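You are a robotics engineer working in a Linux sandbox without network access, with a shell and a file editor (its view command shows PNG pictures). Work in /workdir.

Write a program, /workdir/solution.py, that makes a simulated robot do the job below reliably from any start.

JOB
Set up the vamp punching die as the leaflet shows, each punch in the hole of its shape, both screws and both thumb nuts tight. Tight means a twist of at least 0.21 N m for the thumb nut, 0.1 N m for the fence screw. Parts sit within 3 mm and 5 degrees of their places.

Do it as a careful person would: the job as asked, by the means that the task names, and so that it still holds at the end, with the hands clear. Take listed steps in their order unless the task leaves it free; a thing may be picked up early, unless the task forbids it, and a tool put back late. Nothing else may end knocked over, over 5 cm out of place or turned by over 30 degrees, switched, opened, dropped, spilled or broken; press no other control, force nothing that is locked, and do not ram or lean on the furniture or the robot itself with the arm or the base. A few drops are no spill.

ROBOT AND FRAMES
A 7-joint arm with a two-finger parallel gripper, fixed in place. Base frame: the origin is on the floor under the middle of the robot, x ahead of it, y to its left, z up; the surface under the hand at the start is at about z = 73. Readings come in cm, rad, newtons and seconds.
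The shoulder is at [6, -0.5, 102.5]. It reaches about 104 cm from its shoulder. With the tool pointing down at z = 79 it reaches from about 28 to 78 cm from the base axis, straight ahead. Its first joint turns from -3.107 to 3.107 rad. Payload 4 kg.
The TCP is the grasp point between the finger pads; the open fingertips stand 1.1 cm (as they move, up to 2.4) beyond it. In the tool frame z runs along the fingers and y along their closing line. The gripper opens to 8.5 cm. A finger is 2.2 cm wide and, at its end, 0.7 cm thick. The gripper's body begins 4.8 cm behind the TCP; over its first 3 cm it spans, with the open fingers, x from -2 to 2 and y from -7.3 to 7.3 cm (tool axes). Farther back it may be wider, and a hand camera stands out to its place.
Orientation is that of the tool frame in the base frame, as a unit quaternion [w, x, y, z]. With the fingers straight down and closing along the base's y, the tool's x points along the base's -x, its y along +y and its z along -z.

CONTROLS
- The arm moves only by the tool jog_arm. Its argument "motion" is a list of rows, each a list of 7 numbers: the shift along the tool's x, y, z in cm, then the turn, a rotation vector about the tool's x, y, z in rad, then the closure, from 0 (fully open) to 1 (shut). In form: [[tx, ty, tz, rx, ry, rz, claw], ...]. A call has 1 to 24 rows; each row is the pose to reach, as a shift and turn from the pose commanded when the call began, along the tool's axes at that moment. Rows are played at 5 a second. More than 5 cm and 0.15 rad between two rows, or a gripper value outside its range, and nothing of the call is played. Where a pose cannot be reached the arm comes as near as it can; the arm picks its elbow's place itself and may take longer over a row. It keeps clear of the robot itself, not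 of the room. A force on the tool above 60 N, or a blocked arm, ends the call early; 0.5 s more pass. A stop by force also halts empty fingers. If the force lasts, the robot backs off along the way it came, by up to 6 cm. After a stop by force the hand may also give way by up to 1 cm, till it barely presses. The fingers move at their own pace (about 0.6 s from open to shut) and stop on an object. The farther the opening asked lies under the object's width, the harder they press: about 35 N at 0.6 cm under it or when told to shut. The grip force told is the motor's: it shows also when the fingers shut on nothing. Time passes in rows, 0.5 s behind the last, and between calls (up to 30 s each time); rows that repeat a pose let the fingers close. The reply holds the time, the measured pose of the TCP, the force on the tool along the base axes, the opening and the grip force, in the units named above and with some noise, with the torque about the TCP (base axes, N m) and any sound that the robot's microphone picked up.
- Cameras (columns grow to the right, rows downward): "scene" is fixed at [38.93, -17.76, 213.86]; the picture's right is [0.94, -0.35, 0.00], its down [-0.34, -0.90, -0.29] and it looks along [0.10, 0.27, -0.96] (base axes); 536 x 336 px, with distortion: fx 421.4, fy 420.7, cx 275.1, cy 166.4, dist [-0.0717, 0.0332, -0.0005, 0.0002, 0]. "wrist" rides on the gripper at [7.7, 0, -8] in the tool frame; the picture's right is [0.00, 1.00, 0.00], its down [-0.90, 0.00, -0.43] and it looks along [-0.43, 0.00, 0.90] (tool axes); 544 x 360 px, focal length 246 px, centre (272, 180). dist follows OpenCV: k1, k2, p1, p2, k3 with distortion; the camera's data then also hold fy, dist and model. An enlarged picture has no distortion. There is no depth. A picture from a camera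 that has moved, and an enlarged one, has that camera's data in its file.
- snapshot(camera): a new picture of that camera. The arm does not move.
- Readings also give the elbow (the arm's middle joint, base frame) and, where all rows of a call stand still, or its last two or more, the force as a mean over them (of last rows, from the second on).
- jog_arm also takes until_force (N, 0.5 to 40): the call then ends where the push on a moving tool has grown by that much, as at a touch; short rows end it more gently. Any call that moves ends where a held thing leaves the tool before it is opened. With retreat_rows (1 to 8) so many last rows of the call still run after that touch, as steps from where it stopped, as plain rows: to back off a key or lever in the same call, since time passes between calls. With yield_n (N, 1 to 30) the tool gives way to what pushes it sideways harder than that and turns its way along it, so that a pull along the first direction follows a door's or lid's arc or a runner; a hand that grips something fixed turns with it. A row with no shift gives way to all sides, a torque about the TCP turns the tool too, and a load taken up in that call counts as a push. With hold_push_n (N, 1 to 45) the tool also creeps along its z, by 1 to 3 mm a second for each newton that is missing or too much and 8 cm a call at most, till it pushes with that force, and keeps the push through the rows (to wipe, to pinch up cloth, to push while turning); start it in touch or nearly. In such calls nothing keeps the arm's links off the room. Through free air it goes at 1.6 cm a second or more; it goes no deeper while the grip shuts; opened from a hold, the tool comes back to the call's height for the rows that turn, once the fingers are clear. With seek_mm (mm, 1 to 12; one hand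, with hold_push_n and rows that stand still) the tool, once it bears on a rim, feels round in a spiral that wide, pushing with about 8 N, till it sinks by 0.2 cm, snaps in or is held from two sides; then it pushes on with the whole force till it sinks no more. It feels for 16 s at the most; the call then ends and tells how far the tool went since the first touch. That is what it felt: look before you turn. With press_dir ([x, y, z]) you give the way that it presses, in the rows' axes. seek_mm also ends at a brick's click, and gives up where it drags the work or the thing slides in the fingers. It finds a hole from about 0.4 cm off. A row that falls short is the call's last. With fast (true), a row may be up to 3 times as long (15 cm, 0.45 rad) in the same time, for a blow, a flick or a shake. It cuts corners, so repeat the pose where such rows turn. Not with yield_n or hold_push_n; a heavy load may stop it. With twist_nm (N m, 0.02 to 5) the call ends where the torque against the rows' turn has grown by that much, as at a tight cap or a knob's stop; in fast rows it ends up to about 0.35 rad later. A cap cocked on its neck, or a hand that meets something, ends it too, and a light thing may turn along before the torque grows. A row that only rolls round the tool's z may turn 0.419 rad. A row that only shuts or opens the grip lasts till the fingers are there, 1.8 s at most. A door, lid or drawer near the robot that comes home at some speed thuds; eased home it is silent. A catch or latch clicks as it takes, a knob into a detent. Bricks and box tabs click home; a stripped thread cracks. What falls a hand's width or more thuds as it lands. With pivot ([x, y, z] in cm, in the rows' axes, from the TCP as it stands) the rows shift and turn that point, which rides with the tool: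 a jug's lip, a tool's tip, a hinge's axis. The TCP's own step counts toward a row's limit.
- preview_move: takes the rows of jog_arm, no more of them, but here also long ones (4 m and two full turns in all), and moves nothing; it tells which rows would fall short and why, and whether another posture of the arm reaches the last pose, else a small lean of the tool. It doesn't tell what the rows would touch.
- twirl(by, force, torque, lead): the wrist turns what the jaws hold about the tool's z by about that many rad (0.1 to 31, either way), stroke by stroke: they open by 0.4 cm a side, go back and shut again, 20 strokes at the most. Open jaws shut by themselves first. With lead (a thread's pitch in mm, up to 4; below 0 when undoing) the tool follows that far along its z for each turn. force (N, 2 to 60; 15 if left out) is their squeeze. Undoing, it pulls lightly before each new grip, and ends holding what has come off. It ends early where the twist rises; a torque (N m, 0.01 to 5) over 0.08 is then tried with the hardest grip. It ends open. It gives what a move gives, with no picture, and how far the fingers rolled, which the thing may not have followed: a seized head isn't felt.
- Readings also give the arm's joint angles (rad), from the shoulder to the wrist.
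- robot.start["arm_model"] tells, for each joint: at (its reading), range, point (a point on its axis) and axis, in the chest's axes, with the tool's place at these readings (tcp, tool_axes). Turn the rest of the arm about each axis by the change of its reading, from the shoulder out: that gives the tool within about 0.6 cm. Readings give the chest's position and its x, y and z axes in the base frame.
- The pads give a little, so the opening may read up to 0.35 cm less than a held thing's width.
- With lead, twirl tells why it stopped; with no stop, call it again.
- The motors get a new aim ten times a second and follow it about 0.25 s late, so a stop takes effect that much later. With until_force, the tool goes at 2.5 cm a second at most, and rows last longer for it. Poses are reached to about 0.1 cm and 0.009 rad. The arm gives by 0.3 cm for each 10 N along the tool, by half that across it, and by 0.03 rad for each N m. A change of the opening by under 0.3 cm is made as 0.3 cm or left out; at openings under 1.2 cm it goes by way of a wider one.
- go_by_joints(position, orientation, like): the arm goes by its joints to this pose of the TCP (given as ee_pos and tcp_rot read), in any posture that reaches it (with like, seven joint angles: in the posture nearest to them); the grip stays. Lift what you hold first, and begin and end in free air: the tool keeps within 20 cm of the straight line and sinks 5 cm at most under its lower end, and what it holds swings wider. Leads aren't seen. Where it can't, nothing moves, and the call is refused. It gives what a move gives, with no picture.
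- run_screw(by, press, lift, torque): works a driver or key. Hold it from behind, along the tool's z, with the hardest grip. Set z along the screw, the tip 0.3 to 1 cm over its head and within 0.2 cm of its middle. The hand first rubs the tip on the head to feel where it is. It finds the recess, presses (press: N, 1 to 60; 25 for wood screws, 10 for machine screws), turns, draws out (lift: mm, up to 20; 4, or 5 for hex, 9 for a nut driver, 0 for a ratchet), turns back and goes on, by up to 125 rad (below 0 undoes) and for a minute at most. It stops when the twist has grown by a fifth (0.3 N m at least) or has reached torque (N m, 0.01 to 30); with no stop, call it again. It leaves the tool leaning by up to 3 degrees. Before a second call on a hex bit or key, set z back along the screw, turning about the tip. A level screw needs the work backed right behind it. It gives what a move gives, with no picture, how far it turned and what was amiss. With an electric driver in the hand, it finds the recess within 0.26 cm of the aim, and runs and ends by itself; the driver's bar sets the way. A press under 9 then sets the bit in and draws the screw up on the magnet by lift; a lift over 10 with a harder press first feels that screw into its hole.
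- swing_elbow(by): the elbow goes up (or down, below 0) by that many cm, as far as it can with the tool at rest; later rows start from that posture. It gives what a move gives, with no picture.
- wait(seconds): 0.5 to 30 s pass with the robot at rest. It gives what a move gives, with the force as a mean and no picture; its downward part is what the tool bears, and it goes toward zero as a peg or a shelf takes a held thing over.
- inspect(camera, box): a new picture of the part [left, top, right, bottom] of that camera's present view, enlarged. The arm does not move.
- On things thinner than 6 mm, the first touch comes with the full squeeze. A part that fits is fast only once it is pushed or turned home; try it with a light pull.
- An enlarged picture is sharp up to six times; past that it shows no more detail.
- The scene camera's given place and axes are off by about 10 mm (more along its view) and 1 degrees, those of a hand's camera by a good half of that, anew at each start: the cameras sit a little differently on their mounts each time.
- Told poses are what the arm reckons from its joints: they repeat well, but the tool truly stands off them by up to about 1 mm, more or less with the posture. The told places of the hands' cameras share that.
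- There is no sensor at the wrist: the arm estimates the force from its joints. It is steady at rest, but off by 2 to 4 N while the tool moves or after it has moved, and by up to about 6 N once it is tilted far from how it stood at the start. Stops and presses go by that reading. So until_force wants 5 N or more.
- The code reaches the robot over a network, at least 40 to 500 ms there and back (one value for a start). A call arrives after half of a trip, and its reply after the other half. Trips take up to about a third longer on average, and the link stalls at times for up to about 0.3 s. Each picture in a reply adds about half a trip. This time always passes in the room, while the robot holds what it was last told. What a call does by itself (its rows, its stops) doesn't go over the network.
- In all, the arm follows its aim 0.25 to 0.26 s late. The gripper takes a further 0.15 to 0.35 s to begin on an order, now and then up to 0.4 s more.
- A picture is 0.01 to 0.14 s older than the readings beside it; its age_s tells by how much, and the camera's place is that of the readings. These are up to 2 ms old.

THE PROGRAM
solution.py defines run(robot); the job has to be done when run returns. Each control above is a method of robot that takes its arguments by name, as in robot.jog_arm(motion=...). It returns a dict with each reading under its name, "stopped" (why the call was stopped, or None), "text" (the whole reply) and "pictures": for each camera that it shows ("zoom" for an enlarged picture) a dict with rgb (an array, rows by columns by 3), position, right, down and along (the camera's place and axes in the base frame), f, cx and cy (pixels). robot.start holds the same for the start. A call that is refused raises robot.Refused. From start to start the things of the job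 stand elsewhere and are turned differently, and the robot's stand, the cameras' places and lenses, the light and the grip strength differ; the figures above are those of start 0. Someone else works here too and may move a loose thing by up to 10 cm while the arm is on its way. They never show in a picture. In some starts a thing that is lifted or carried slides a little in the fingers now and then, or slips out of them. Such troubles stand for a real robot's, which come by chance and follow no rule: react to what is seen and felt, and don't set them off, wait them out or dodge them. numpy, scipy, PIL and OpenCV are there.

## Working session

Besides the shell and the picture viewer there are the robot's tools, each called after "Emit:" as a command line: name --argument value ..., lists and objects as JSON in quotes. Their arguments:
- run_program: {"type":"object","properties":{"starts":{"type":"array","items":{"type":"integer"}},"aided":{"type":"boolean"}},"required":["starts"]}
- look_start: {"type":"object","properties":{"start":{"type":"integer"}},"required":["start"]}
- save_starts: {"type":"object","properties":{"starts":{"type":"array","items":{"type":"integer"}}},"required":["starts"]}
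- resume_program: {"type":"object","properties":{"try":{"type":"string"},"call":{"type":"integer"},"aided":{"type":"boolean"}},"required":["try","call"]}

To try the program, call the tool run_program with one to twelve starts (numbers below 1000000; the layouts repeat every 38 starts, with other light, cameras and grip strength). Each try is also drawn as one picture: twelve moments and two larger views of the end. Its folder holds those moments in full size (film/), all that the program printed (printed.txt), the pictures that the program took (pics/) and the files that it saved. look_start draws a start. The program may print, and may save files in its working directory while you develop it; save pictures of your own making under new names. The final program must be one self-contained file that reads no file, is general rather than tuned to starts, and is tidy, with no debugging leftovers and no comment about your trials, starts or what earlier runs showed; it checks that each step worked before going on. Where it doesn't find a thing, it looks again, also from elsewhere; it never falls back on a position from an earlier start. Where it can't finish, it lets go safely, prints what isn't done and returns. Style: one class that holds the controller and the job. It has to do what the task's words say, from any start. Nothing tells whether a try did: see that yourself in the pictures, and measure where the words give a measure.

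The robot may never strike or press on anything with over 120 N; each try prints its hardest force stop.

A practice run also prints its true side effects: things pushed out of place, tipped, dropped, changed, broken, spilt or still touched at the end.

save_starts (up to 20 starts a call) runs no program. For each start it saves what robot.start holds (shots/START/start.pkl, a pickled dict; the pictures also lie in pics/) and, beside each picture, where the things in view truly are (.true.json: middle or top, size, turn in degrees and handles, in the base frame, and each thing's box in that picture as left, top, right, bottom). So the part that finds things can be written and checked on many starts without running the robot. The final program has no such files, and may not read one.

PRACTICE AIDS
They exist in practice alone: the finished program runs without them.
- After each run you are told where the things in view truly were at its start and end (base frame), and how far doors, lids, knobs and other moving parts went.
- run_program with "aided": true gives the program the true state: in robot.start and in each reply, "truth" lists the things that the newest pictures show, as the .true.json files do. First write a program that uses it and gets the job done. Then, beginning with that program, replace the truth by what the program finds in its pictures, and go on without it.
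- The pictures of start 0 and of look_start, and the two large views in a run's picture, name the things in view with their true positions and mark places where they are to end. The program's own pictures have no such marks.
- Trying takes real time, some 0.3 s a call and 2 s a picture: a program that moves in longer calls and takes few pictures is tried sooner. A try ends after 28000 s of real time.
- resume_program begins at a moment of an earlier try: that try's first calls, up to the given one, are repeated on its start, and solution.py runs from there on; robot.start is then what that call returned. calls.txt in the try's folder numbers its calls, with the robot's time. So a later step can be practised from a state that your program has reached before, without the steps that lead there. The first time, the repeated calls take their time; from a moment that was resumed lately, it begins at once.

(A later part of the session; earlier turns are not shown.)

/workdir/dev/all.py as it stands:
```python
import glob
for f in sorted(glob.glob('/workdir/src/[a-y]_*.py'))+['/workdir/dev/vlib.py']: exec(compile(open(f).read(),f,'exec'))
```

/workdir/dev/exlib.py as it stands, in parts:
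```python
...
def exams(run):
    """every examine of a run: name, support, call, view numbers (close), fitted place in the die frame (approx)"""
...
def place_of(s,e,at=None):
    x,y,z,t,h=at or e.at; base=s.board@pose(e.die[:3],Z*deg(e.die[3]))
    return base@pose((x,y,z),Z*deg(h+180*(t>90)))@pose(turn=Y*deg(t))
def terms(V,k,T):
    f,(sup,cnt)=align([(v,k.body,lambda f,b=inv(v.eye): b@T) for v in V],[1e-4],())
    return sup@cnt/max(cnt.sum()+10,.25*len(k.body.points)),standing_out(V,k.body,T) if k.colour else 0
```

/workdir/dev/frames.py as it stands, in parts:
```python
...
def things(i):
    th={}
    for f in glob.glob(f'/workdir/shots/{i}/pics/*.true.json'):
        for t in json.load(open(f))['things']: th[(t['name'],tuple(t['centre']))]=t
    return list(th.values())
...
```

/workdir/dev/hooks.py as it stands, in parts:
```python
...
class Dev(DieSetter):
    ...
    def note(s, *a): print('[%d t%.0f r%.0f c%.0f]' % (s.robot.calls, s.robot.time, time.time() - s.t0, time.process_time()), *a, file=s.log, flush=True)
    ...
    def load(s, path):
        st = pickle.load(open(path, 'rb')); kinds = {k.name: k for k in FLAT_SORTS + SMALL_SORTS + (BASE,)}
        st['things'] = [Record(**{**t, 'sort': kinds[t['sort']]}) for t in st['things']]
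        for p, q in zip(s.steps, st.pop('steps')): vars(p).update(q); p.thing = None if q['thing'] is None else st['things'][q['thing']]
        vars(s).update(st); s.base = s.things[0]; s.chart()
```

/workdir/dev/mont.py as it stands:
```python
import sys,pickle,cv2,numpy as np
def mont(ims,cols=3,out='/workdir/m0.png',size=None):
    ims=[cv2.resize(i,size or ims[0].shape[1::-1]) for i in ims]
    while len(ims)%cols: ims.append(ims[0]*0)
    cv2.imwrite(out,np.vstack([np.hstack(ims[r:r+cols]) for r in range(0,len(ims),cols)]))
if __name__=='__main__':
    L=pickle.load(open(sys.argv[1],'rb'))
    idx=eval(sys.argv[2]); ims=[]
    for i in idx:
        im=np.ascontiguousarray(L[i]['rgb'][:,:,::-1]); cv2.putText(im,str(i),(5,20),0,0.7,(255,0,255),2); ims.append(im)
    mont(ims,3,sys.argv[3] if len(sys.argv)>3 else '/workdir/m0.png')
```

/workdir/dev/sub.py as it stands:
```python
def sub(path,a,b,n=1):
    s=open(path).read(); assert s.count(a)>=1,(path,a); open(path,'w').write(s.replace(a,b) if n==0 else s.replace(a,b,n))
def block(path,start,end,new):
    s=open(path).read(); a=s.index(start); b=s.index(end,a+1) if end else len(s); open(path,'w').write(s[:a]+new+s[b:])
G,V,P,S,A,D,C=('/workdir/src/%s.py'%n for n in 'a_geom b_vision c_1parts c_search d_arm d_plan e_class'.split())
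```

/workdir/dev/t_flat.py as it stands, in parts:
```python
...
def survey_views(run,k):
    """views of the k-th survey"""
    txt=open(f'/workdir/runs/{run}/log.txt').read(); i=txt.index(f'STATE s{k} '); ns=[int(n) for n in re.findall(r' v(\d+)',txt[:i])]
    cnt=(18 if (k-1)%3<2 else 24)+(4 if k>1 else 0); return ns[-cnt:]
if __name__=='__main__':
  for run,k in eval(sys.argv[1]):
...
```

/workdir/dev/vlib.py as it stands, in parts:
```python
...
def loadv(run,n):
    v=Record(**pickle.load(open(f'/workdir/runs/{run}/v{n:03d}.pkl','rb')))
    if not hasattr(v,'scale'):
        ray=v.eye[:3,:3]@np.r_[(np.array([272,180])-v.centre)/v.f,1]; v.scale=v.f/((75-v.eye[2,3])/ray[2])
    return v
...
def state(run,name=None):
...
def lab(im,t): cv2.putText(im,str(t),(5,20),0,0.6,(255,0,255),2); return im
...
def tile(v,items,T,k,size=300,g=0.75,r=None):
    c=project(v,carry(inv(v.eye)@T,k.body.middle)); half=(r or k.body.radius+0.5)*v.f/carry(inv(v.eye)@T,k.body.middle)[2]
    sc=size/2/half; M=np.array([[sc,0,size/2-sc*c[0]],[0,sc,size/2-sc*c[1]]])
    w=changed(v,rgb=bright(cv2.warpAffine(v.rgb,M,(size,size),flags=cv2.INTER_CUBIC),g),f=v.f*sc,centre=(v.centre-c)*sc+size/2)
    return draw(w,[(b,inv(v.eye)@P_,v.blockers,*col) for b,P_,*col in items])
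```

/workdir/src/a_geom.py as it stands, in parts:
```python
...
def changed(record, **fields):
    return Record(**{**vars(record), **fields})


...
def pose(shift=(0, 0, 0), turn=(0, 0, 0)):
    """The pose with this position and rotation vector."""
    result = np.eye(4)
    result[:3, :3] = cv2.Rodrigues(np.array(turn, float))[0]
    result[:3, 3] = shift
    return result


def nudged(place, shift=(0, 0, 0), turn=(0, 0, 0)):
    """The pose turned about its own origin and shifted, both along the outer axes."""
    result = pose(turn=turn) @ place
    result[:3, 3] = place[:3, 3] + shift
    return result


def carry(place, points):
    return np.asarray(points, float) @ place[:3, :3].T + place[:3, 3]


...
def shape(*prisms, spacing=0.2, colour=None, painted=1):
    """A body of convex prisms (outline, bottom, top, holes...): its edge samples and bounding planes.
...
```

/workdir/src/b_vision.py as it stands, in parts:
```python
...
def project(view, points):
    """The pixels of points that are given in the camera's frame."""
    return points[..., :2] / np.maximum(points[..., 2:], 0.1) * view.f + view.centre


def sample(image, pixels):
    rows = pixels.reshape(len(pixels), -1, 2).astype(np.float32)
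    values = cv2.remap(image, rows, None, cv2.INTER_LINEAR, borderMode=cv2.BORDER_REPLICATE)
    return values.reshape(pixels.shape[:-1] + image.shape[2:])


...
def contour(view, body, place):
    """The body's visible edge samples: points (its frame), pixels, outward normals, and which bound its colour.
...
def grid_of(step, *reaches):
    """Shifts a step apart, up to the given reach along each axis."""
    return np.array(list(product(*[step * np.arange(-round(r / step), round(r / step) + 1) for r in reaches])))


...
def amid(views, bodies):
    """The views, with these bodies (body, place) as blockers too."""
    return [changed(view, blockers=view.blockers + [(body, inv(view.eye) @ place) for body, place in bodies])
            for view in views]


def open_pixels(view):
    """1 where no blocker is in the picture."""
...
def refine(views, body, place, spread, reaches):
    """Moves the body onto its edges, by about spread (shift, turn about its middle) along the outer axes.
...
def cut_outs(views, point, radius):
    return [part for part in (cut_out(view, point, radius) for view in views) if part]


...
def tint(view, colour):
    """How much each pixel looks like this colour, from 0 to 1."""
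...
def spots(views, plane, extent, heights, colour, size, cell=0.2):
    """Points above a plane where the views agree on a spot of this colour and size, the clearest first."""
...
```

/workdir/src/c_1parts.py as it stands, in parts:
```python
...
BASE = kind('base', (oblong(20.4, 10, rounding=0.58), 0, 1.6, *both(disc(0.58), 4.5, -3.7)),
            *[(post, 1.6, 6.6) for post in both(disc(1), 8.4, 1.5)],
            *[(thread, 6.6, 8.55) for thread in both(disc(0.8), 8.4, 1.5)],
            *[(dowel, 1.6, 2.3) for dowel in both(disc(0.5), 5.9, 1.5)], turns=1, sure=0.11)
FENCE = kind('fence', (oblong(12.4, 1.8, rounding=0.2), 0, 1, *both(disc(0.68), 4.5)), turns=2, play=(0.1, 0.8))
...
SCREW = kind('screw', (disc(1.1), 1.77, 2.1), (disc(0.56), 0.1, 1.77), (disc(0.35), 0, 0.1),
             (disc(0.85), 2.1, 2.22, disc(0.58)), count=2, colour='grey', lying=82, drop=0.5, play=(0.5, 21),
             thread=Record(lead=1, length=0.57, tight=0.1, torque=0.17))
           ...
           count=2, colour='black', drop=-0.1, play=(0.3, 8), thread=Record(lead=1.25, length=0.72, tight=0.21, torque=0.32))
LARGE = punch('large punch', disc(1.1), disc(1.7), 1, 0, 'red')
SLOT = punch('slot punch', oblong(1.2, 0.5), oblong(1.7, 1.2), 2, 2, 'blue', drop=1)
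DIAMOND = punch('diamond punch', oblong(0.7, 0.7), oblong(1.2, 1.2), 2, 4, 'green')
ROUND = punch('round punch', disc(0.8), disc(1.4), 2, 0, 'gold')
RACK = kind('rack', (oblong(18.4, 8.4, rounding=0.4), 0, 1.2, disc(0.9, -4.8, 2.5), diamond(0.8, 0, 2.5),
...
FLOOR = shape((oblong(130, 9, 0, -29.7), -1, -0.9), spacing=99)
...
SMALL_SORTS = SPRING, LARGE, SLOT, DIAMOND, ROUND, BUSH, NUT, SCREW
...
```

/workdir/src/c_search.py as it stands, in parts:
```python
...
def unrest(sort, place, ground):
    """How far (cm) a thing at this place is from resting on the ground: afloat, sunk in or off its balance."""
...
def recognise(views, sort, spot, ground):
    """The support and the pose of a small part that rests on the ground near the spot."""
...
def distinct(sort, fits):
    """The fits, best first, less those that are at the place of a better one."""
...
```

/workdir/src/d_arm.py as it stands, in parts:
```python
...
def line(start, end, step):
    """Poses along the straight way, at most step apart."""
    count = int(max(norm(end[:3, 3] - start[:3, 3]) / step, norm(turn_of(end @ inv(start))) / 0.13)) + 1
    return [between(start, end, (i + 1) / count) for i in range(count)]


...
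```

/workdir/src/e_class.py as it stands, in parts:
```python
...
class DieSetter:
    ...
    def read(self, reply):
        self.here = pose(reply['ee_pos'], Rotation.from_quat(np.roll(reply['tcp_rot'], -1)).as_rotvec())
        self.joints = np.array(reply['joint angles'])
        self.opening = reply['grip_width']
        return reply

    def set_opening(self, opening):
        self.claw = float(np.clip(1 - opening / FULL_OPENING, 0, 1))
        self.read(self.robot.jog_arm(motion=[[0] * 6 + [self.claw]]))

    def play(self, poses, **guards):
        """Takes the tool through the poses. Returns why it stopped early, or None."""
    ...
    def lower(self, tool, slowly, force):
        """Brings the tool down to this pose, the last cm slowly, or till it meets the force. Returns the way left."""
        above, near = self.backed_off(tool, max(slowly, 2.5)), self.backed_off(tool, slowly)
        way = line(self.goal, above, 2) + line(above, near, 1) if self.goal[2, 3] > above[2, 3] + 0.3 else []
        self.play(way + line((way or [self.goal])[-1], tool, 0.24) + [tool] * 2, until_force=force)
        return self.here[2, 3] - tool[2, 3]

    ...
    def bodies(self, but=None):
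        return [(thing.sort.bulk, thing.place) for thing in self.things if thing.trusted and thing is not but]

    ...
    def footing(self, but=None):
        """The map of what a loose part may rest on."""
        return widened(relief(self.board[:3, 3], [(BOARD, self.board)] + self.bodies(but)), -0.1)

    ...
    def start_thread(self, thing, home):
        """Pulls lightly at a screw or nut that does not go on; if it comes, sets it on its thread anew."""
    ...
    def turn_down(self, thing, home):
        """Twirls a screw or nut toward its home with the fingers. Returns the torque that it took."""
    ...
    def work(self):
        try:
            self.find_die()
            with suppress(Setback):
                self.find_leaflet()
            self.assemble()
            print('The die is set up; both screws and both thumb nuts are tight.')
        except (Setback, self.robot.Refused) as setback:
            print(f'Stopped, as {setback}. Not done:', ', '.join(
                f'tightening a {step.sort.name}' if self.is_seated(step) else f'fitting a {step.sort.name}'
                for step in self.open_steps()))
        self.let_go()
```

```bash
cd /workdir && cut -c1-170 runs/025_start12/log.txt | grep -v "\] die"
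```

```text
[6 t436 r5 c1] fence 0.64 [0.13 -3.61 1.60 t0 h179.5] True
[6 t436 r5 c2] examine screw 0.7 [-4.44 -3.63 0.84 t1 h45.2] was [-4.48 -3.63 0.83 t0 h45.1]
[11 t445 r23 c2] pulled stopped in row 4: the force on the tool changed by as much as was asked; the commanded pose now lies on the row's line, as far along as the tool g
[13 t448 r26 c2] after False False True [-4.47 -3.62 0.84 t0 h45.2]
[19 t452 r30 c2] fence 0.65 [-0.01 -3.60 1.60 t0 h-179.7] True
[19 t452 r31 c3] examine screw 0.59 [-4.40 -3.83 1.39 t5 h45.6] was [-4.47 -3.62 0.84 t0 h45.2]
[23 t525 r210 c3] twirl None 10.821 left 0.53 lead 0.92
[25 t528 r212 c3] after False False True [-4.50 -3.70 1.22 t0 h0.0]
[31 t535 r218 c4] fence 0.64 [0.01 -3.62 1.60 t0 h-180.0] True
[31 t535 r218 c4] examine screw 0.6 [-4.50 -3.72 1.21 t1 h0.0] was [-4.50 -3.70 1.22 t0 h0.0]
[35 t621 r427 c5] twirl None 10.716 left 0.35 lead 0.29
[37 t624 r429 c5] after False False True [-4.50 -3.70 1.04 t0 h0.0]
[43 t631 r434 c5] fence 0.65 [0.01 -3.61 1.60 t0 h-180.0] True
[43 t631 r434 c6] examine screw 0.65 [-4.47 -3.70 1.04 t1 h0.1] was [-4.50 -3.70 1.04 t0 h-0.0]
```

```bash
cd /workdir && cat > /tmp/e2.py <<'EOF'
exec(open('/workdir/dev/sub.py').read())
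block(C,"    def start_thread(self","    def turn_down(",'''    def start_thread(self, thing, home):
        """Pulls lightly at a screw or nut that does not go on; if it comes off, sets it on its thread anew."""
        first = self.here
        above = nudged(self.goal, Z * (thing.sort.thread.length + 0.4 - (thing.place - home)[2, 3]))
        self.set_opening(0)
        if not self.play(line(self.goal, above, 0.1) + [above] * 2, until_force=8):
            self.lower(nudged(above, -0.5 * Z), 0.5, 6)
        self.note('pulled', (self.here - first)[2, 3], self.opening)
        thing.place = nudged(thing.place, Z * (self.here - first)[2, 3])

''')
EOF
python3 /tmp/e2.py; sed -n 1,45p src/d_arm.py; ls -t /tmp/*.py | head -12
```

```text
# ---------------------------------------------------------------- the arm and its hand

SHOULDER, UPPER_ARM, FOREARM, WRIST_TO_TCP = np.array([6, 0, 102.5]), 42.08, 31.44, 30.95
FULL_OPENING = 8.5
PAD_FRAME = np.eye(4)[:, [2, 0, 1, 3]]


def hand(yaw, pitch=0):
    """The hand pointing down with its camera toward yaw, then pitched toward the camera's side."""
    return pose(turn=Z * (yaw + np.pi)) @ pose(turn=Y * (np.pi + pitch))


def tool_at(joints):
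    """The tool's pose for joint angles that keep the elbow in the arm's upright plane."""
    q1, q2, _, q4, q5, q6, q7 = joints
    return (pose(SHOULDER, Z * q1) @ pose(turn=Y * q2) @ pose(Z * UPPER_ARM, Y * q4) @ pose(Z * FOREARM, -Z * q5)
            @ pose(turn=Y * q6) @ pose(Z * WRIST_TO_TCP, Z * (np.pi - q7)))


def postures(tool):
    """The inverses of tool_at, with the wrist bent either way; beyond the arm's reach, the stretched arm's."""
    x, y, z = tool[:3, 3] - WRIST_TO_TCP * tool[:3, 2] - SHOULDER
    bend = (x * x + y * y + z * z - UPPER_ARM ** 2 - FOREARM ** 2) / (2 * UPPER_ARM * FOREARM)
    q1, q4 = np.arctan2(y, x), np.arccos(min(0.98, max(-0.8, bend)))
    q2 = np.arctan2(np.hypot(x, y), z) - np.arctan2(FOREARM * np.sin(q4), UPPER_ARM + FOREARM * np.cos(q4))
    wrist = (pose(turn=Z * q1) @ pose(turn=Y * (q2 + q4))).T @ tool
    return [np.array([q1, q2, 0, q4, -np.arctan2(way * wrist[1, 2], way * wrist[0, 2]), way * np.arccos(min(1, wrist[2, 2])),
                      np.arctan2(way * wrist[2, 1], way * wrist[2, 0])]) for way in (1, -1)]


def awkwardness(joints):
    _, q2, _, q4, q5, q6, q7 = joints
    roll = max(abs(q7), abs(q7 + q5) * (abs(q6) < 0.4))
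    spare = np.array([q2 + 0.35, q4 - 0.25, 2.48 - q4, 2.0 - abs(q5), abs(q6) - 0.2, 1.95 - abs(q6), 2.75 - roll])
    return 100 * (spare.min() < 0) + (0.3 - spare).clip(0).sum() + 0.03 * abs(q7) + 0.3 * (q6 < 0)


def joints_for(tool):
    return min(postures(tool), key=awkwardness)


def strain(tool):
    """How awkward the pose is for the arm: 0 when easy, infinite when out of range."""
/tmp/e2.py
/tmp/e1.py
/tmp/t4.py
/tmp/t3.py
/tmp/t2.py
/tmp/t1.py
/tmp/e4.py
/tmp/e3.py
/tmp/t_back.py
/tmp/e.py
/tmp/t.py
/tmp/ed.py
```

```bash
cd /workdir && export OPENBLAS_NUM_THREADS=1 && python3 -c "
exec(open('dev/all.py').read())
ims=[lab(np.ascontiguousarray(loadv(r,n).rgb[:,:,::-1]),r[4:]+'/%d'%n) for r,n in (('023_start15',0),('023_start15',1),('023_start12',1),('023_start12',86),('023_start12',128),('023_start12',76))]
mont(ims,3,'/workdir/m0.png',None)"
```

```text
(no output)
```

View /workdir/m0.png

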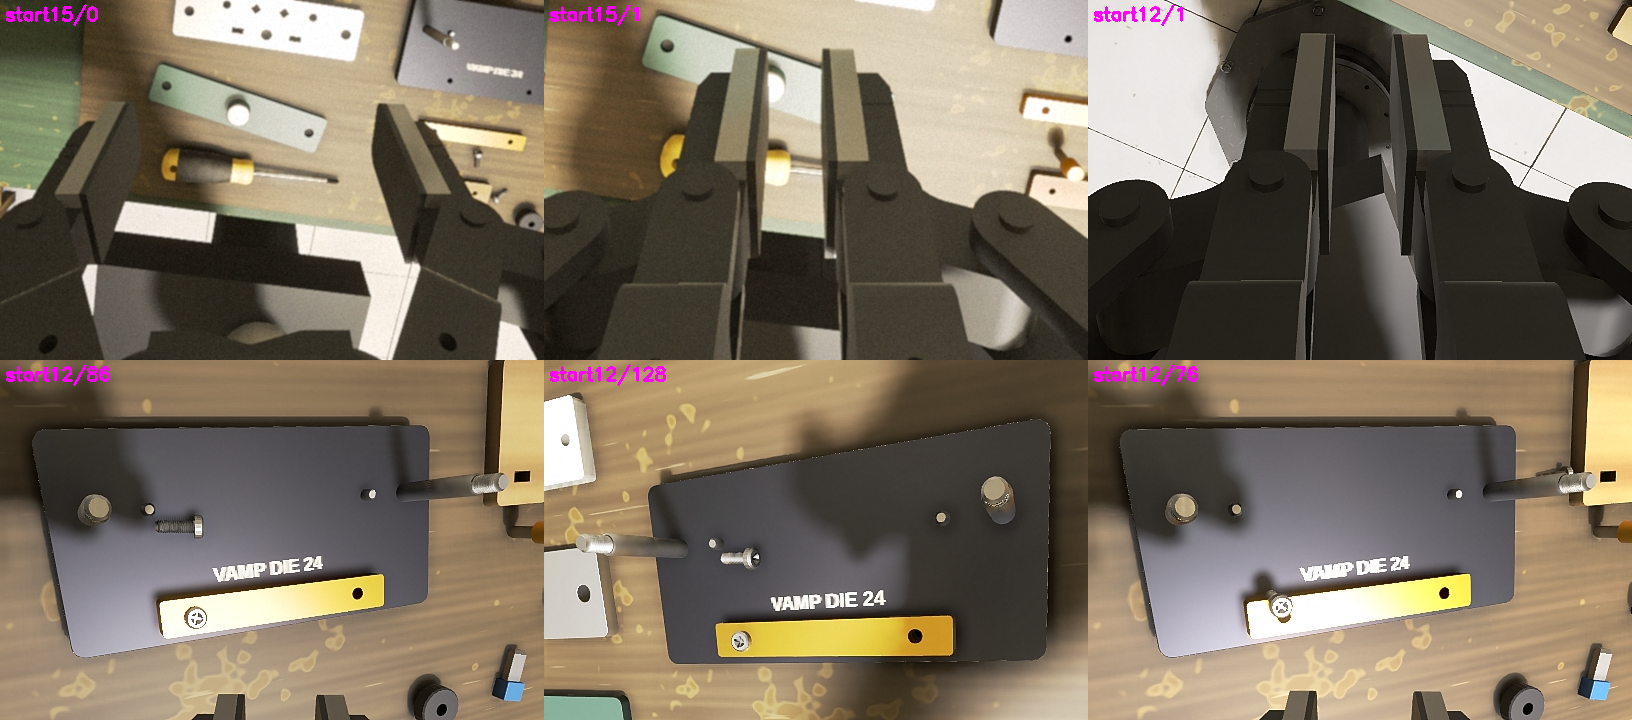

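```bash
cd /workdir && export OPENBLAS_NUM_THREADS=1 && sed -n 50,75p src/d_arm.py && cat > dev/t_wb.py <<'EOF'
exec(open('/workdir/dev/t_flat.py').read().split("if __name__")[0])
for run in sorted(glob.glob('/workdir/runs/023_*')+[f'/workdir/runs/022_start{i}' for i in (0,2,3,7,11,13,16,19)]):
    run=run.split('/')[-1]; v=loadv(run,1); g=np.median(v.rgb[open_pixels(v)==0],axis=0); m=v.rgb[cv2.erode(1-open_pixels(v),np.ones((9,9)))>0].mean(0)
    gain=m.mean()/m
    s=state(run,'s1'); V=[loadv(run,n) for n in survey_views(run,1)]; out=[]
    for name in ('spring','large punch','bush','round punch','diamond punch','slot punch','thumb nut','screw','board'):
        px=[]
        for P_ in [carry(t.place,t.sort.spot+X*.75*(name in('spring','bush','thumb nut'))) for t in s.things if t.sort.name==name and t.trusted] if name!='board' else carry(s.board,grid_of(5,30,10,0)-(0,8,0)):
            for w in cut_outs(V,P_,1):
                p=project(w,carry(inv(w.eye),P_)).astype(int); px.append(w.rgb[p[1]-1:p[1]+2,p[0]-1:p[0]+2].reshape(-1,3).mean(0))
        if not px: out.append('   -   '); continue
        t=np.log(np.array(px)*gain+30); c=np.median(np.c_[t[:,0]-t[:,1],t[:,1]-t[:,2]],axis=0)
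        out.append('%3.0f/%.2f'%(np.degrees(np.arctan2(c[1],c[0]))%360,norm(c)))
    print('%-8s'%run[4:],m.round(0),gain.round(2),*out)
EOF
python3 dev/t_wb.py
```

```text
def raised(tool, rise):
    """The pose that much higher, or as near to that as the arm gets."""
    if rise <= 0:
        return tool
    joints = joints_for(nudged(tool, Z * rise))
    joints[5] = np.clip(joints[5], -1.97, 1.97)
    return tool_at(joints)


def bearing(point):
    return yaw_of(point - SHOULDER)


def outward(point, turn=0):
    """The level direction away from the robot at this point, turned to the left by so many degrees."""
    return carry(pose(turn=Z * (bearing(point) + deg(turn))), X)


def tip_reach(opening):
    """How far the fingertips stand beyond the TCP."""
    return np.sqrt(5.9 ** 2 - (opening / 2 - 0.49) ** 2) - 3.4


def pads(opening):
    """The two finger pads with their rubber faces, in PAD_FRAME."""
    middle = tip_reach(opening) - 1.875
start0   [75. 73. 71.] [0.97 1.   1.03]  17/0.50   5/0.40  51/0.39  79/0.79 147/0.46 218/0.41 265/0.06 346/0.01  55/0.12
start11  [74. 67. 59.] [0.9  0.99 1.13]  15/0.53   5/0.46  54/0.54  82/0.70 143/0.57 218/0.46 266/0.07 334/0.00  56/0.12
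start13  [122. 117. 100.] [0.93 0.96 1.13]  12/0.39 268/0.10  52/0.60  88/0.56 166/0.35 224/0.36 263/0.10 261/0.05  51/0.07
start16  [85. 80. 73.] [0.93 0.99 1.08]  15/0.68   2/0.42  45/0.43  79/0.74 149/0.53 220/0.52 258/0.08 240/0.03  52/0.09
start19  [82. 78. 70.] [0.93 0.98 1.1 ]  17/0.44   3/0.40  49/0.40  86/0.61 151/0.48 216/0.48 255/0.08 237/0.01  67/0.07
start2   [84. 78. 66.] [0.91 0.97 1.15]  13/0.53   2/0.36  60/0.45  77/0.49 151/0.56 222/0.50 271/0.07 296/0.01  56/0.10
start3   [76. 71. 64.] [0.92 0.99 1.1 ]  16/0.69 350/0.15  48/0.50  84/0.73 140/0.48 224/0.39 292/0.04  49/0.01  59/0.15
start7   [106. 107.  97.] [0.98 0.97 1.06]  20/0.48   8/0.50  53/0.27  81/0.59 154/0.41 216/0.43 262/0.05  65/0.01  63/0.11
start1   [92. 91. 86.] [0.97 0.99 1.04]  16/0.63   4/0.43  44/0.48  78/0.81 147/0.59 215/0.40 257/0.06  63/0.01  56/0.12
start10  [112. 113. 108.] [0.99 0.98 1.03]  18/0.59   9/0.60  55/0.53  85/0.71 142/0.54 215/0.48 290/0.03  70/0.03  59/0.16
start12  [60. 57. 52.] [0.94 0.99 1.09]  14/0.65   6/0.52  46/0.49  93/0.39 152/0.54 218/0.48 268/0.07 273/0.01  54/0.12
start14  [97. 94. 86.] [0.95 0.98 1.08]  15/0.68   2/0.30  67/0.31  83/0.70 146/0.61 220/0.44 266/0.05 198/0.00  54/0.13
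start15  [93. 86. 70.] [0.89 0.97 1.18]  11/0.26 333/0.19  71/0.36 132/0.02 172/0.29 218/0.46 258/0.08 256/0.01  60/0.05
start17  [85. 76. 62.] [0.87 0.98 1.2 ]  12/0.60   1/0.37  59/0.48  87/0.78 151/0.64 224/0.50 249/0.08 228/0.03  62/0.07
start18  [73. 77. 73.] [1.02 0.96 1.02]  13/0.55 342/0.16  50/0.48  85/0.67 162/0.38 210/0.43 255/0.09 251/0.04  58/0.09
start4   [89. 80. 67.] [0.88 0.99 1.17]  13/0.68 298/0.12  59/0.40  82/0.73 149/0.41 218/0.51 270/0.06 255/0.02  56/0.10
start5   [69. 65. 60.] [0.94 1.   1.07]  13/0.61   4/0.72  50/0.52  74/0.78 148/0.54 221/0.53 265/0.06  38/0.00  54/0.12
start6   [144. 136. 124.] [0.93 0.99 1.09]  14/0.67 356/0.20  53/0.50  80/0.72 148/0.51 219/0.55 281/0.04  61/0.02  55/0.14
start8   [82. 83. 74.] [0.97 0.96 1.08]  13/0.67   0/0.38  50/0.50  80/0.65 150/0.55 224/0.46 255/0.07 211/0.01  48/0.08
start9   [87. 83. 73.] [0.93 0.98 1.11]  13/0.63 354/0.33  48/0.53  76/0.74 150/0.61 227/0.45 251/0.09 212/0.02  53/0.09
```

```bash
cd /workdir && export OPENBLAS_NUM_THREADS=1 && cat dev/frames.py | head -30; python3 -c "
exec(open('dev/all.py').read())
for i in range(20):
    T=things(i); print(i,[np.round(t.get('middle',t.get('top')),1).tolist() for t in T if 'screw' in t['name'] and 'fence' in t['name']],end='; ')
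"
```

```text
import json,glob,numpy as np
def things(i):
    th={}
    for f in glob.glob(f'/workdir/shots/{i}/pics/*.true.json'):
        for t in json.load(open(f))['things']: th[(t['name'],tuple(t['centre']))]=t
    return list(th.values())
def dieframe(i):
    g=[t for t in things(i%38) if t['name']=='guide plate'][0]; a=np.radians(g['yaw'])
    U=np.array([[np.cos(a),-np.sin(a),0],[np.sin(a),np.cos(a),0],[0,0,1]])
    return np.array([*g['centre'][:2],73.9])+U@[25.0,0.4,0],U
0 []; 1 []; 2 []; 3 []; 4 []; 5 []; Traceback (most recent call last):
  File "<string>", line 4, in <module>
    T=things(i); print(i,[np.round(t.get('middle',t.get('top')),1).tolist() for t in T if 'screw' in t['name'] and 'fence' in t['name']],end='; ')
                          ~~~~~~~~^^^^^^^^^^^^^^^^^^^^^^^^^^^^^^^^
    return _wrapfunc(a, 'round', decimals=decimals, out=out)
    return _wrapit(obj, method, *args, **kwds)
    result = getattr(arr, method)(*args, **kwds)
TypeError: unsupported operand type(s) for *: 'NoneType' and 'float'
```

```bash
cd /workdir && export OPENBLAS_NUM_THREADS=1 && cat >> dev/vlib.py <<'EOF'
_loadv=loadv
@lru_cache(None)
def gain_of(run):
    v=_loadv(run,1); m=v.rgb[open_pixels(v)==0].mean(0); return np.float32(m.mean()/m)
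def loadv(run,n):
    v=_loadv(run,n)
    if not hasattr(v,'balance'): v.balance=gain_of(run)
    return v
def survey_views(run,k):
    txt=open(f'/workdir/runs/{run}/log.txt').read(); i=txt.index(f'STATE s{k} '); ns=[int(n) for n in re.findall(r' v(\d+)',txt[:i])]
    cnt=(18 if (k-1)%3<2 else 24)+(4 if k>1 else 0); return ns[-cnt:]
RUNS20=[f'023_start{i}' if i in (1,5,6,8,12,15,17,18,4,9,10,14) else f'022_start{i}' for i in range(20)]
EOF
cat > dev/t_sc1.py <<'EOF'
exec(open('/workdir/dev/all.py').read())
out={}
for run in RUNS20[int(sys.argv[1])::2]:
    s=state(run,'s1'); V=[loadv(run,n) for n in survey_views(run,1)]; old=[t for t in s.things if t.sort is SCREW]; s.things=[t for t in s.things if t.sort is not SCREW]
    tr=[np.array(t['centre']) for t in things(int(run[9:])) if t['name']=='fence screw']
    seen=amid(V,s.bodies()+[s.backdrop,(FLOOR,s.board)]); g=s.footing(); area,extent=s.board@pose((-54,-27,0)),(108,46)
    sp=spots(seen,area,extent,np.arange(-0.3,10,0.7),'grey',1.1)[:10]
    fits=distinct(SCREW,[recognise(seen,SCREW,p,g) for p in list(sp)+tr])
    out[run]=[(f[0],f[1],min([norm(carry(f[1],SCREW.spot)-t) for t in tr],default=99)) for f in fits]
    print(run,len(tr),*['%.2f%s'%(a,'*'*int(d<1)) for a,_,d in out[run]],flush=True)
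pickle.dump(out,open('/workdir/dev/sc%s.pkl'%sys.argv[1],'wb'))
EOF
(python3 dev/t_sc1.py 0 > /tmp/o0 2>&1 & python3 dev/t_sc1.py 1 > /tmp/o1 2>&1; wait); cat /tmp/o0 /tmp/o1
```

```text
022_start0 0 0.55 0.49 0.29 0.26 0.24 0.21 0.20 0.19 0.18
022_start2 0 0.52 0.46 0.28 0.28 0.27 0.20 0.17 0.17 0.15 0.15
023_start4 0 0.48 0.47 0.23 0.20 0.19 0.18 0.18 0.17 0.14 0.05
023_start6 1 0.46 0.41* 0.32 0.28 0.23 0.21 0.21 0.19 0.19 0.18
023_start8 0 0.54 0.43 0.30 0.29 0.23 0.22 0.21 0.18 0.17
023_start10 0 0.50 0.48 0.28 0.27 0.26 0.18 0.17 0.17 0.13
023_start12 0 0.52 0.52 0.26 0.24 0.20 0.20 0.18 0.18
023_start14 0 0.48 0.46 0.28 0.28 0.25 0.25 0.25 0.24
022_start16 0 0.51 0.47 0.26 0.24 0.23 0.23 0.21 0.18 0.18 0.17
023_start18 0 0.53 0.44 0.34 0.28 0.23 0.22 0.22 0.19 0.19 0.18
023_start1 0 0.51 0.47 0.32 0.29 0.27 0.24 0.23 0.20 0.19
022_start3 0 0.45 0.44 0.30 0.25 0.25 0.24 0.22 0.18 0.17 0.15
023_start5 0 0.52 0.52 0.33 0.28 0.20 0.19 0.18 0.16
022_start7 0 0.48 0.47 0.27 0.25 0.22 0.19
023_start9 0 0.49 0.43 0.25 0.20 0.19 0.19 0.18 0.17 0.15
022_start11 0 0.53 0.44 0.30 0.29 0.29 0.25 0.21 0.18 0.11
022_start13 1 0.50* 0.48 0.26 0.26 0.19 0.17 0.17 0.15
023_start15 0 0.45 0.42 0.28 0.23 0.22 0.21 0.19 0.17 0.15 0.15
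023_start17 0 0.53 0.47 0.37 0.33 0.32 0.27 0.26 0.25 0.23 0.15
022_start19 0 0.51 0.51 0.26 0.25 0.20 0.18 0.18 0.16 0.16
```

```bash
cd /workdir && export OPENBLAS_NUM_THREADS=1 && cat > dev/t_sc2.py <<'EOF'
exec(open('/workdir/dev/exlib.py').read())
part=int(sys.argv[1]); cases=[]
C=pickle.load(open('/workdir/dev/sc%d.pkl'%part,'rb'))
def slim(V,T): return [changed(v,rgb=v.rgb.copy(),blockers=[],con=contour(v,SCREW.body,inv(v.eye)@T)) for v in cut_outs(V,carry(T,SCREW.spot),4)]
for run in RUNS20[part::2]:
    s=state(run,'s1'); V=[loadv(run,n) for n in survey_views(run,1)]; s.things=[t for t in s.things if t.sort is not SCREW]
    seen=amid(V,s.bodies()+[s.backdrop,(FLOOR,s.board)]); g=s.footing()
    for i,(sup,T,_) in enumerate(C[run]):
        cases.append(Record(run=run,kind='survey',true=i<2,V=slim(seen,T),T=T,edge=terms(cut_outs(seen,carry(T,SCREW.spot),5),SCREW,T)[0],pen=.25*unrest(SCREW,T,g),tag=i))
    true=[carry(T,SCREW.spot) for _,T,_ in C[run][:2]]
    for e in exams(run):
        if e.name!='screw': continue
        T=place_of(s,e); ondie=abs(e.at[0])<11 and abs(e.at[1])<6
        bodies=[(BASE.body,place_of(s,e,[0,0,0,0,0]))]+([(FENCE.body,place_of(s,e,[0,-3.7,1.6,0,0]))] if ondie else s.bodies()[1:])
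        W=amid([loadv(run,n) for n in e.ns],[b for b in bodies if ondie or b[0] is not FENCE.body]); T=refine(W,SCREW.body,T,(.1,.1,.1,.05,.05,.05),(.1,.08,.08))[1]
        ok=e.support>0.405 or min(norm(carry(T,SCREW.spot)-t) for t in true)<0.8
        cases.append(Record(run=run,kind='seat' if ondie and e.at[3]<30 else 'close',true=ok,V=slim(W,T),T=T,edge=terms(W,SCREW,T)[0],pen=0,tag=e.ns[0],old=e.support))
pickle.dump(cases,open('/workdir/dev/scc%d.pkl'%part,'wb'))
EOF
(python3 dev/t_sc2.py 0 > /tmp/o0 2>&1 & python3 dev/t_sc2.py 1 > /tmp/o1 2>&1; wait); cat /tmp/o0 /tmp/o1; ls -la dev/scc*; cat > /tmp/t.py <<'EOF'
exec(open('/workdir/dev/exlib.py').read())
K=sum((pickle.load(open('/workdir/dev/scc%d.pkl'%p,'rb')) for p in (0,1)),[])
from collections import Counter
print(Counter((c.kind,bool(c.true)) for c in K))
W=sorted([c for c in K if c.kind!='survey' and c.true],key=lambda c:c.old)
W=W[:12:2]+W[14:26:2]
ims=[]
for row in (W[:6],W[6:]):
  a=[];b=[]
  for c in row:
    v=c.V[0]; t=np.repeat((tint(v,'grey')*255).astype(np.uint8)[...,None],3,2)
    a.append(lab(tile(v,[],c.T,SCREW,220,1,2.2),'%s %d %.2f'%(c.run[9:],c.tag,c.old))); b.append(tile(changed(v,rgb=t),[(SCREW.body,c.T)],c.T,SCREW,220,1,2.2))
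  ims+=a+b
mont(ims,6,'/workdir/m0.png',None)
EOF
python3 /tmp/t.py
```

```text
-rw-r--r-- 1 agent agent 190805719 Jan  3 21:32 dev/scc0.pkl
-rw-r--r-- 1 agent agent 204372802 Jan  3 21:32 dev/scc1.pkl
Counter({('seat', True): 190, ('survey', False): 141, ('close', True): 105, ('survey', True): 40, ('close', False): 30, ('seat', False): 1})
```

View /workdir/m0.png

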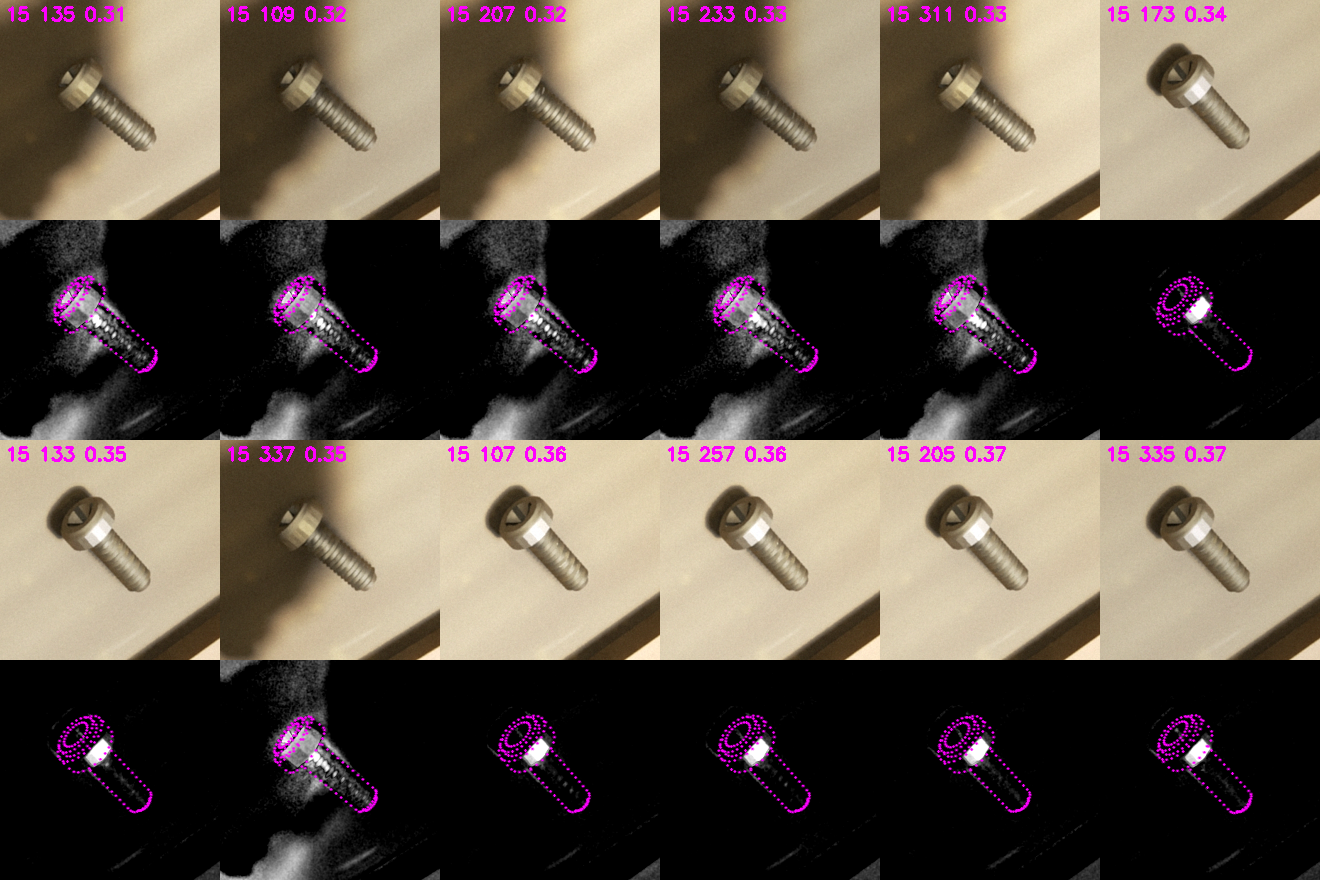

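```bash
cd /workdir && export OPENBLAS_NUM_THREADS=1 && cat > dev/t_sc3.py <<'EOF'
exec(open('/workdir/dev/exlib.py').read())
K=sum((pickle.load(open('/workdir/dev/scc%d.pkl'%p,'rb')) for p in (0,1)),[])
K=[c for i,c in enumerate(K) if c.kind!='seat' or i%3==0 or c.old<0.48]
def chan(v,wb=True):
    t=cv2.GaussianBlur(np.log(v.rgb*(v.balance if wb else 1)+np.float32(30)),(0,0),0.8); r,g,b=cv2.split(t); return g,cv2.magnitude(r-g,g-b)
def usual(v,l):
    step=max(1,round(v.scale*0.35)); return cv2.resize(ndimage.median_filter(l[step//2::step,step//2::step],9),l.shape[::-1])
def fine(v,g,size):
    n=max(3,round(v.scale*size)|1); k=np.ones((n,n),np.uint8); return cv2.morphologyEx(g,cv2.MORPH_CLOSE,k)-cv2.morphologyEx(g,cv2.MORPH_OPEN,k)
def old(v,wb=False,c=.04):
    g,p=chan(v,wb); up=usual(v,p); paler=(up-p)/(.5*up+c); return (paler.clip(-1,1)+.5*abs((usual(v,g)-g)/.3).clip(0,1)-.15).clip(0,1)
def mix(v,size=.7,a=1,b=.7,d=.15,c=.06,t=.3,e=0):
    g,p=chan(v); up=usual(v,p); paler=(up-p)/(.5*up+c); return (a*paler.clip(-1,1)+b*(fine(v,g,size)/t).clip(0,1)+e*abs((usual(v,g)-g)/.3).clip(0,1)-d).clip(0,1)
def prod(v,size=.7,p0=.05,p1=.14,t=.3,a=1,d=.2,c=.06):
    g,p=chan(v); up=usual(v,p); paler=(up-p)/(.5*up+c); return ((p1-p)/(p1-p0)).clip(0,1)*(a*paler.clip(0,1)+fine(v,g,size)/t-d).clip(0,1)
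def out(c,f):
    st=[]
    for v in c.V:
        _,px,n,b=v.con
        if b.any(): st.extend(sample(np.float32(f(v)),px[b,None]+v.scale*np.array([-0.2,-0.1,0.15,0.3])[:,None]*n[b,None])@[.5,.5,-.5,-.5])
    return np.sum(st)/(len(st)+10)
kind=np.array([c.kind for c in K]); true=np.array([bool(c.true) for c in K]); edge=np.array([.8*c.edge-c.pen for c in K])
for expr in sys.argv[1:]:
    f=eval('lambda v: '+expr); S=edge+.55*np.array([out(c,f) for c in K]); line='%-42s'%expr
    for k in ('survey','close','seat'):
        t,n=np.sort(S[(kind==k)&true]),np.sort(S[(kind==k)&~true]); line+=' | T %.2f %.2f %.2f'%(t[0],t[len(t)//10],np.median(t))+(' F %.2f %.2f %.2f'%(n[-1],n[-3],np.median(n)) if len(n)>3 else '')
    print(line,flush=True)
EOF
time python3 dev/t_sc3.py "old(v)" "old(v,True,.06)" "mix(v)" "mix(v,.35)" "mix(v,1.2)" "prod(v)" "prod(v,.35)" "prod(v,1.2)" "prod(v,.2,t=.15)"
```

```text
old(v)                                     | T 0.41 0.44 0.48 F 0.37 0.33 0.21 | T 0.01 0.09 0.45 F 0.36 0.29 0.18 | T -0.03 0.41 0.69
old(v,True,.06)                            | T 0.37 0.43 0.47 F 0.35 0.33 0.20 | T 0.01 0.09 0.45 F 0.36 0.25 0.14 | T -0.06 0.42 0.68
mix(v)                                     | T 0.38 0.45 0.50 F 0.36 0.31 0.19 | T 0.01 0.09 0.47 F 0.40 0.25 0.13 | T -0.08 0.48 0.74
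mix(v,.35)                                 | T 0.37 0.45 0.50 F 0.34 0.29 0.17 | T 0.01 0.08 0.51 F 0.34 0.20 0.11 | T -0.03 0.51 0.76
mix(v,1.2)                                 | T 0.36 0.42 0.47 F 0.36 0.34 0.21 | T -0.02 0.08 0.44 F 0.38 0.27 0.14 | T -0.09 0.47 0.74
prod(v)                                    | T 0.43 0.46 0.51 F 0.32 0.29 0.16 | T 0.01 0.08 0.47 F 0.19 0.16 0.11 | T -0.07 0.50 0.63
prod(v,.35)                                | T 0.42 0.44 0.48 F 0.29 0.25 0.16 | T 0.01 0.08 0.48 F 0.17 0.15 0.10 | T -0.02 0.52 0.64
prod(v,1.2)                                | T 0.42 0.46 0.49 F 0.31 0.27 0.17 | T 0.00 0.08 0.45 F 0.19 0.16 0.11 | T -0.08 0.49 0.62
prod(v,.2,t=.15)                           | T 0.38 0.42 0.45 F 0.28 0.24 0.15 | T 0.01 0.08 0.48 F 0.17 0.16 0.10 | T -0.03 0.53 0.64
real	0m27.866s
user	0m26.649s
sys	0m2.361s
```

```bash
cd /workdir && export OPENBLAS_NUM_THREADS=1 && sed -i 's/^kind=np.array/K=[c for c in K if c.kind=="survey" or .8*c.edge+.55*out(c,old)>c.old-0.06]; print(len(K),sum(c.kind=="close" and c.true for c in K),sum(c.kind=="close" and not c.true for c in K))\nkind=np.array/' dev/t_sc3.py && python3 dev/t_sc3.py "old(v)" "mix(v,.35)" "prod(v)" "prod(v,.35)" "prod(v,.5)" "prod(v,.5,t=.2)" "prod(v,.5,t=.2,d=.3)" "prod(v,.5,.06,.18)" "prod(v,.5,.04,.11)" "prod(v,.5,.06,.18,.2)" "prod(v,.35,.06,.18,.2)"  "prod(v,.5,a=1.5)" "prod(v,.5,a=.5)" "prod(v,.5,a=0,t=.2)" "prod(v,.4,.08,.2,.2,1.3,.3)"
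```

```text
345 84 20
old(v)                                     | T 0.41 0.44 0.48 F 0.37 0.33 0.21 | T 0.28 0.30 0.49 F 0.36 0.29 0.24 | T 0.38 0.52 0.72
mix(v,.35)                                 | T 0.37 0.45 0.50 F 0.34 0.29 0.17 | T 0.32 0.39 0.54 F 0.34 0.20 0.16 | T 0.53 0.64 0.77
prod(v)                                    | T 0.43 0.46 0.51 F 0.32 0.29 0.16 | T 0.39 0.41 0.49 F 0.19 0.16 0.12 | T 0.50 0.57 0.65
prod(v,.35)                                | T 0.42 0.44 0.48 F 0.29 0.25 0.16 | T 0.38 0.42 0.50 F 0.17 0.15 0.12 | T 0.53 0.59 0.66
prod(v,.5)                                 | T 0.43 0.46 0.51 F 0.32 0.28 0.16 | T 0.39 0.42 0.50 F 0.18 0.16 0.12 | T 0.53 0.58 0.66
prod(v,.5,t=.2)                            | T 0.44 0.46 0.52 F 0.33 0.29 0.16 | T 0.39 0.41 0.49 F 0.19 0.16 0.12 | T 0.53 0.57 0.65
prod(v,.5,t=.2,d=.3)                       | T 0.43 0.46 0.52 F 0.32 0.28 0.16 | T 0.39 0.43 0.50 F 0.18 0.16 0.12 | T 0.53 0.58 0.65
prod(v,.5,.06,.18)                         | T 0.46 0.49 0.53 F 0.33 0.28 0.17 | T 0.42 0.44 0.52 F 0.19 0.17 0.12 | T 0.53 0.65 0.71
prod(v,.5,.04,.11)                         | T 0.40 0.43 0.49 F 0.30 0.27 0.15 | T 0.35 0.39 0.47 F 0.17 0.15 0.11 | T 0.51 0.52 0.60
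prod(v,.5,.06,.18,.2)                      | T 0.46 0.49 0.54 F 0.34 0.29 0.17 | T 0.41 0.44 0.51 F 0.20 0.17 0.13 | T 0.53 0.64 0.70
prod(v,.35,.06,.18,.2)                     | T 0.45 0.48 0.52 F 0.30 0.27 0.16 | T 0.42 0.45 0.52 F 0.19 0.17 0.12 | T 0.54 0.65 0.71
prod(v,.5,a=1.5)                           | T 0.44 0.46 0.51 F 0.32 0.29 0.17 | T 0.38 0.40 0.49 F 0.20 0.16 0.12 | T 0.52 0.56 0.65
prod(v,.5,a=.5)                            | T 0.40 0.43 0.49 F 0.31 0.26 0.15 | T 0.39 0.43 0.50 F 0.16 0.16 0.11 | T 0.54 0.58 0.66
prod(v,.5,a=0,t=.2)                        | T 0.38 0.41 0.48 F 0.31 0.25 0.14 | T 0.39 0.44 0.50 F 0.16 0.14 0.11 | T 0.53 0.58 0.66
prod(v,.4,.08,.2,.2,1.3,.3)                | T 0.48 0.51 0.54 F 0.32 0.29 0.17 | T 0.44 0.46 0.54 F 0.21 0.18 0.12 | T 0.54 0.68 0.74
```

```bash
cd /workdir && export OPENBLAS_NUM_THREADS=1 && rm dev/scc?.pkl && cat > dev/t_all1.py <<'EOF'
exec(open('/workdir/dev/exlib.py').read())
part=int(sys.argv[1]); cases=[]
for run in RUNS20[part::2]:
    s=state(run,'s1'); ns=survey_views(run,1); V=[loadv(run,n) for n in ns]; every=s.things; area,extent=s.board@pose((-54,-27,0)),(108,46)
    for k in SMALL_SORTS[:-1]:
        s.things=[t for t in every if t.trusted and (not t.sort.colour or [q.name for q in SMALL_SORTS].index(t.sort.name)<[q.name for q in SMALL_SORTS].index(k.name))]
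        seen=amid(V,s.bodies()+[s.backdrop]); g=s.footing(); true=[t.place for t in every if t.sort is k and t.trusted]
        sp=[p for p in spots(seen,area,extent,np.arange(-0.3,10,0.7),k.colour,np.ptp(k.outline[:,0])) if all(norm((carry(T,k.spot)-p)[:2])>2 for T in true)][:2]
        for ok,T in [(True,T) for T in true]+[(False,recognise(seen,k,p,g)[1]) for p in sp]:
            if not ok and any(norm(carry(T,k.spot)-carry(U,k.spot))<1.3 for U in true): continue
            W=cut_outs(seen,carry(T,k.spot),5)
            cases.append(Record(run=run,name=k.name,true=ok,T=T,edge=terms(W,k,T)[0],pen=.25*unrest(k,T,g),con=[(v.n,contour(v,k.body,inv(v.eye)@T)) for v in W]))
pickle.dump(cases,open('/workdir/dev/allc%d.pkl'%part,'wb'))
EOF
time (python3 dev/t_all1.py 0 > /tmp/o0 2>&1 & python3 dev/t_all1.py 1 > /tmp/o1 2>&1; wait); cat /tmp/o0 /tmp/o1
```

```text
real	3m5.313s
user	6m3.597s
sys	0m1.796s
```

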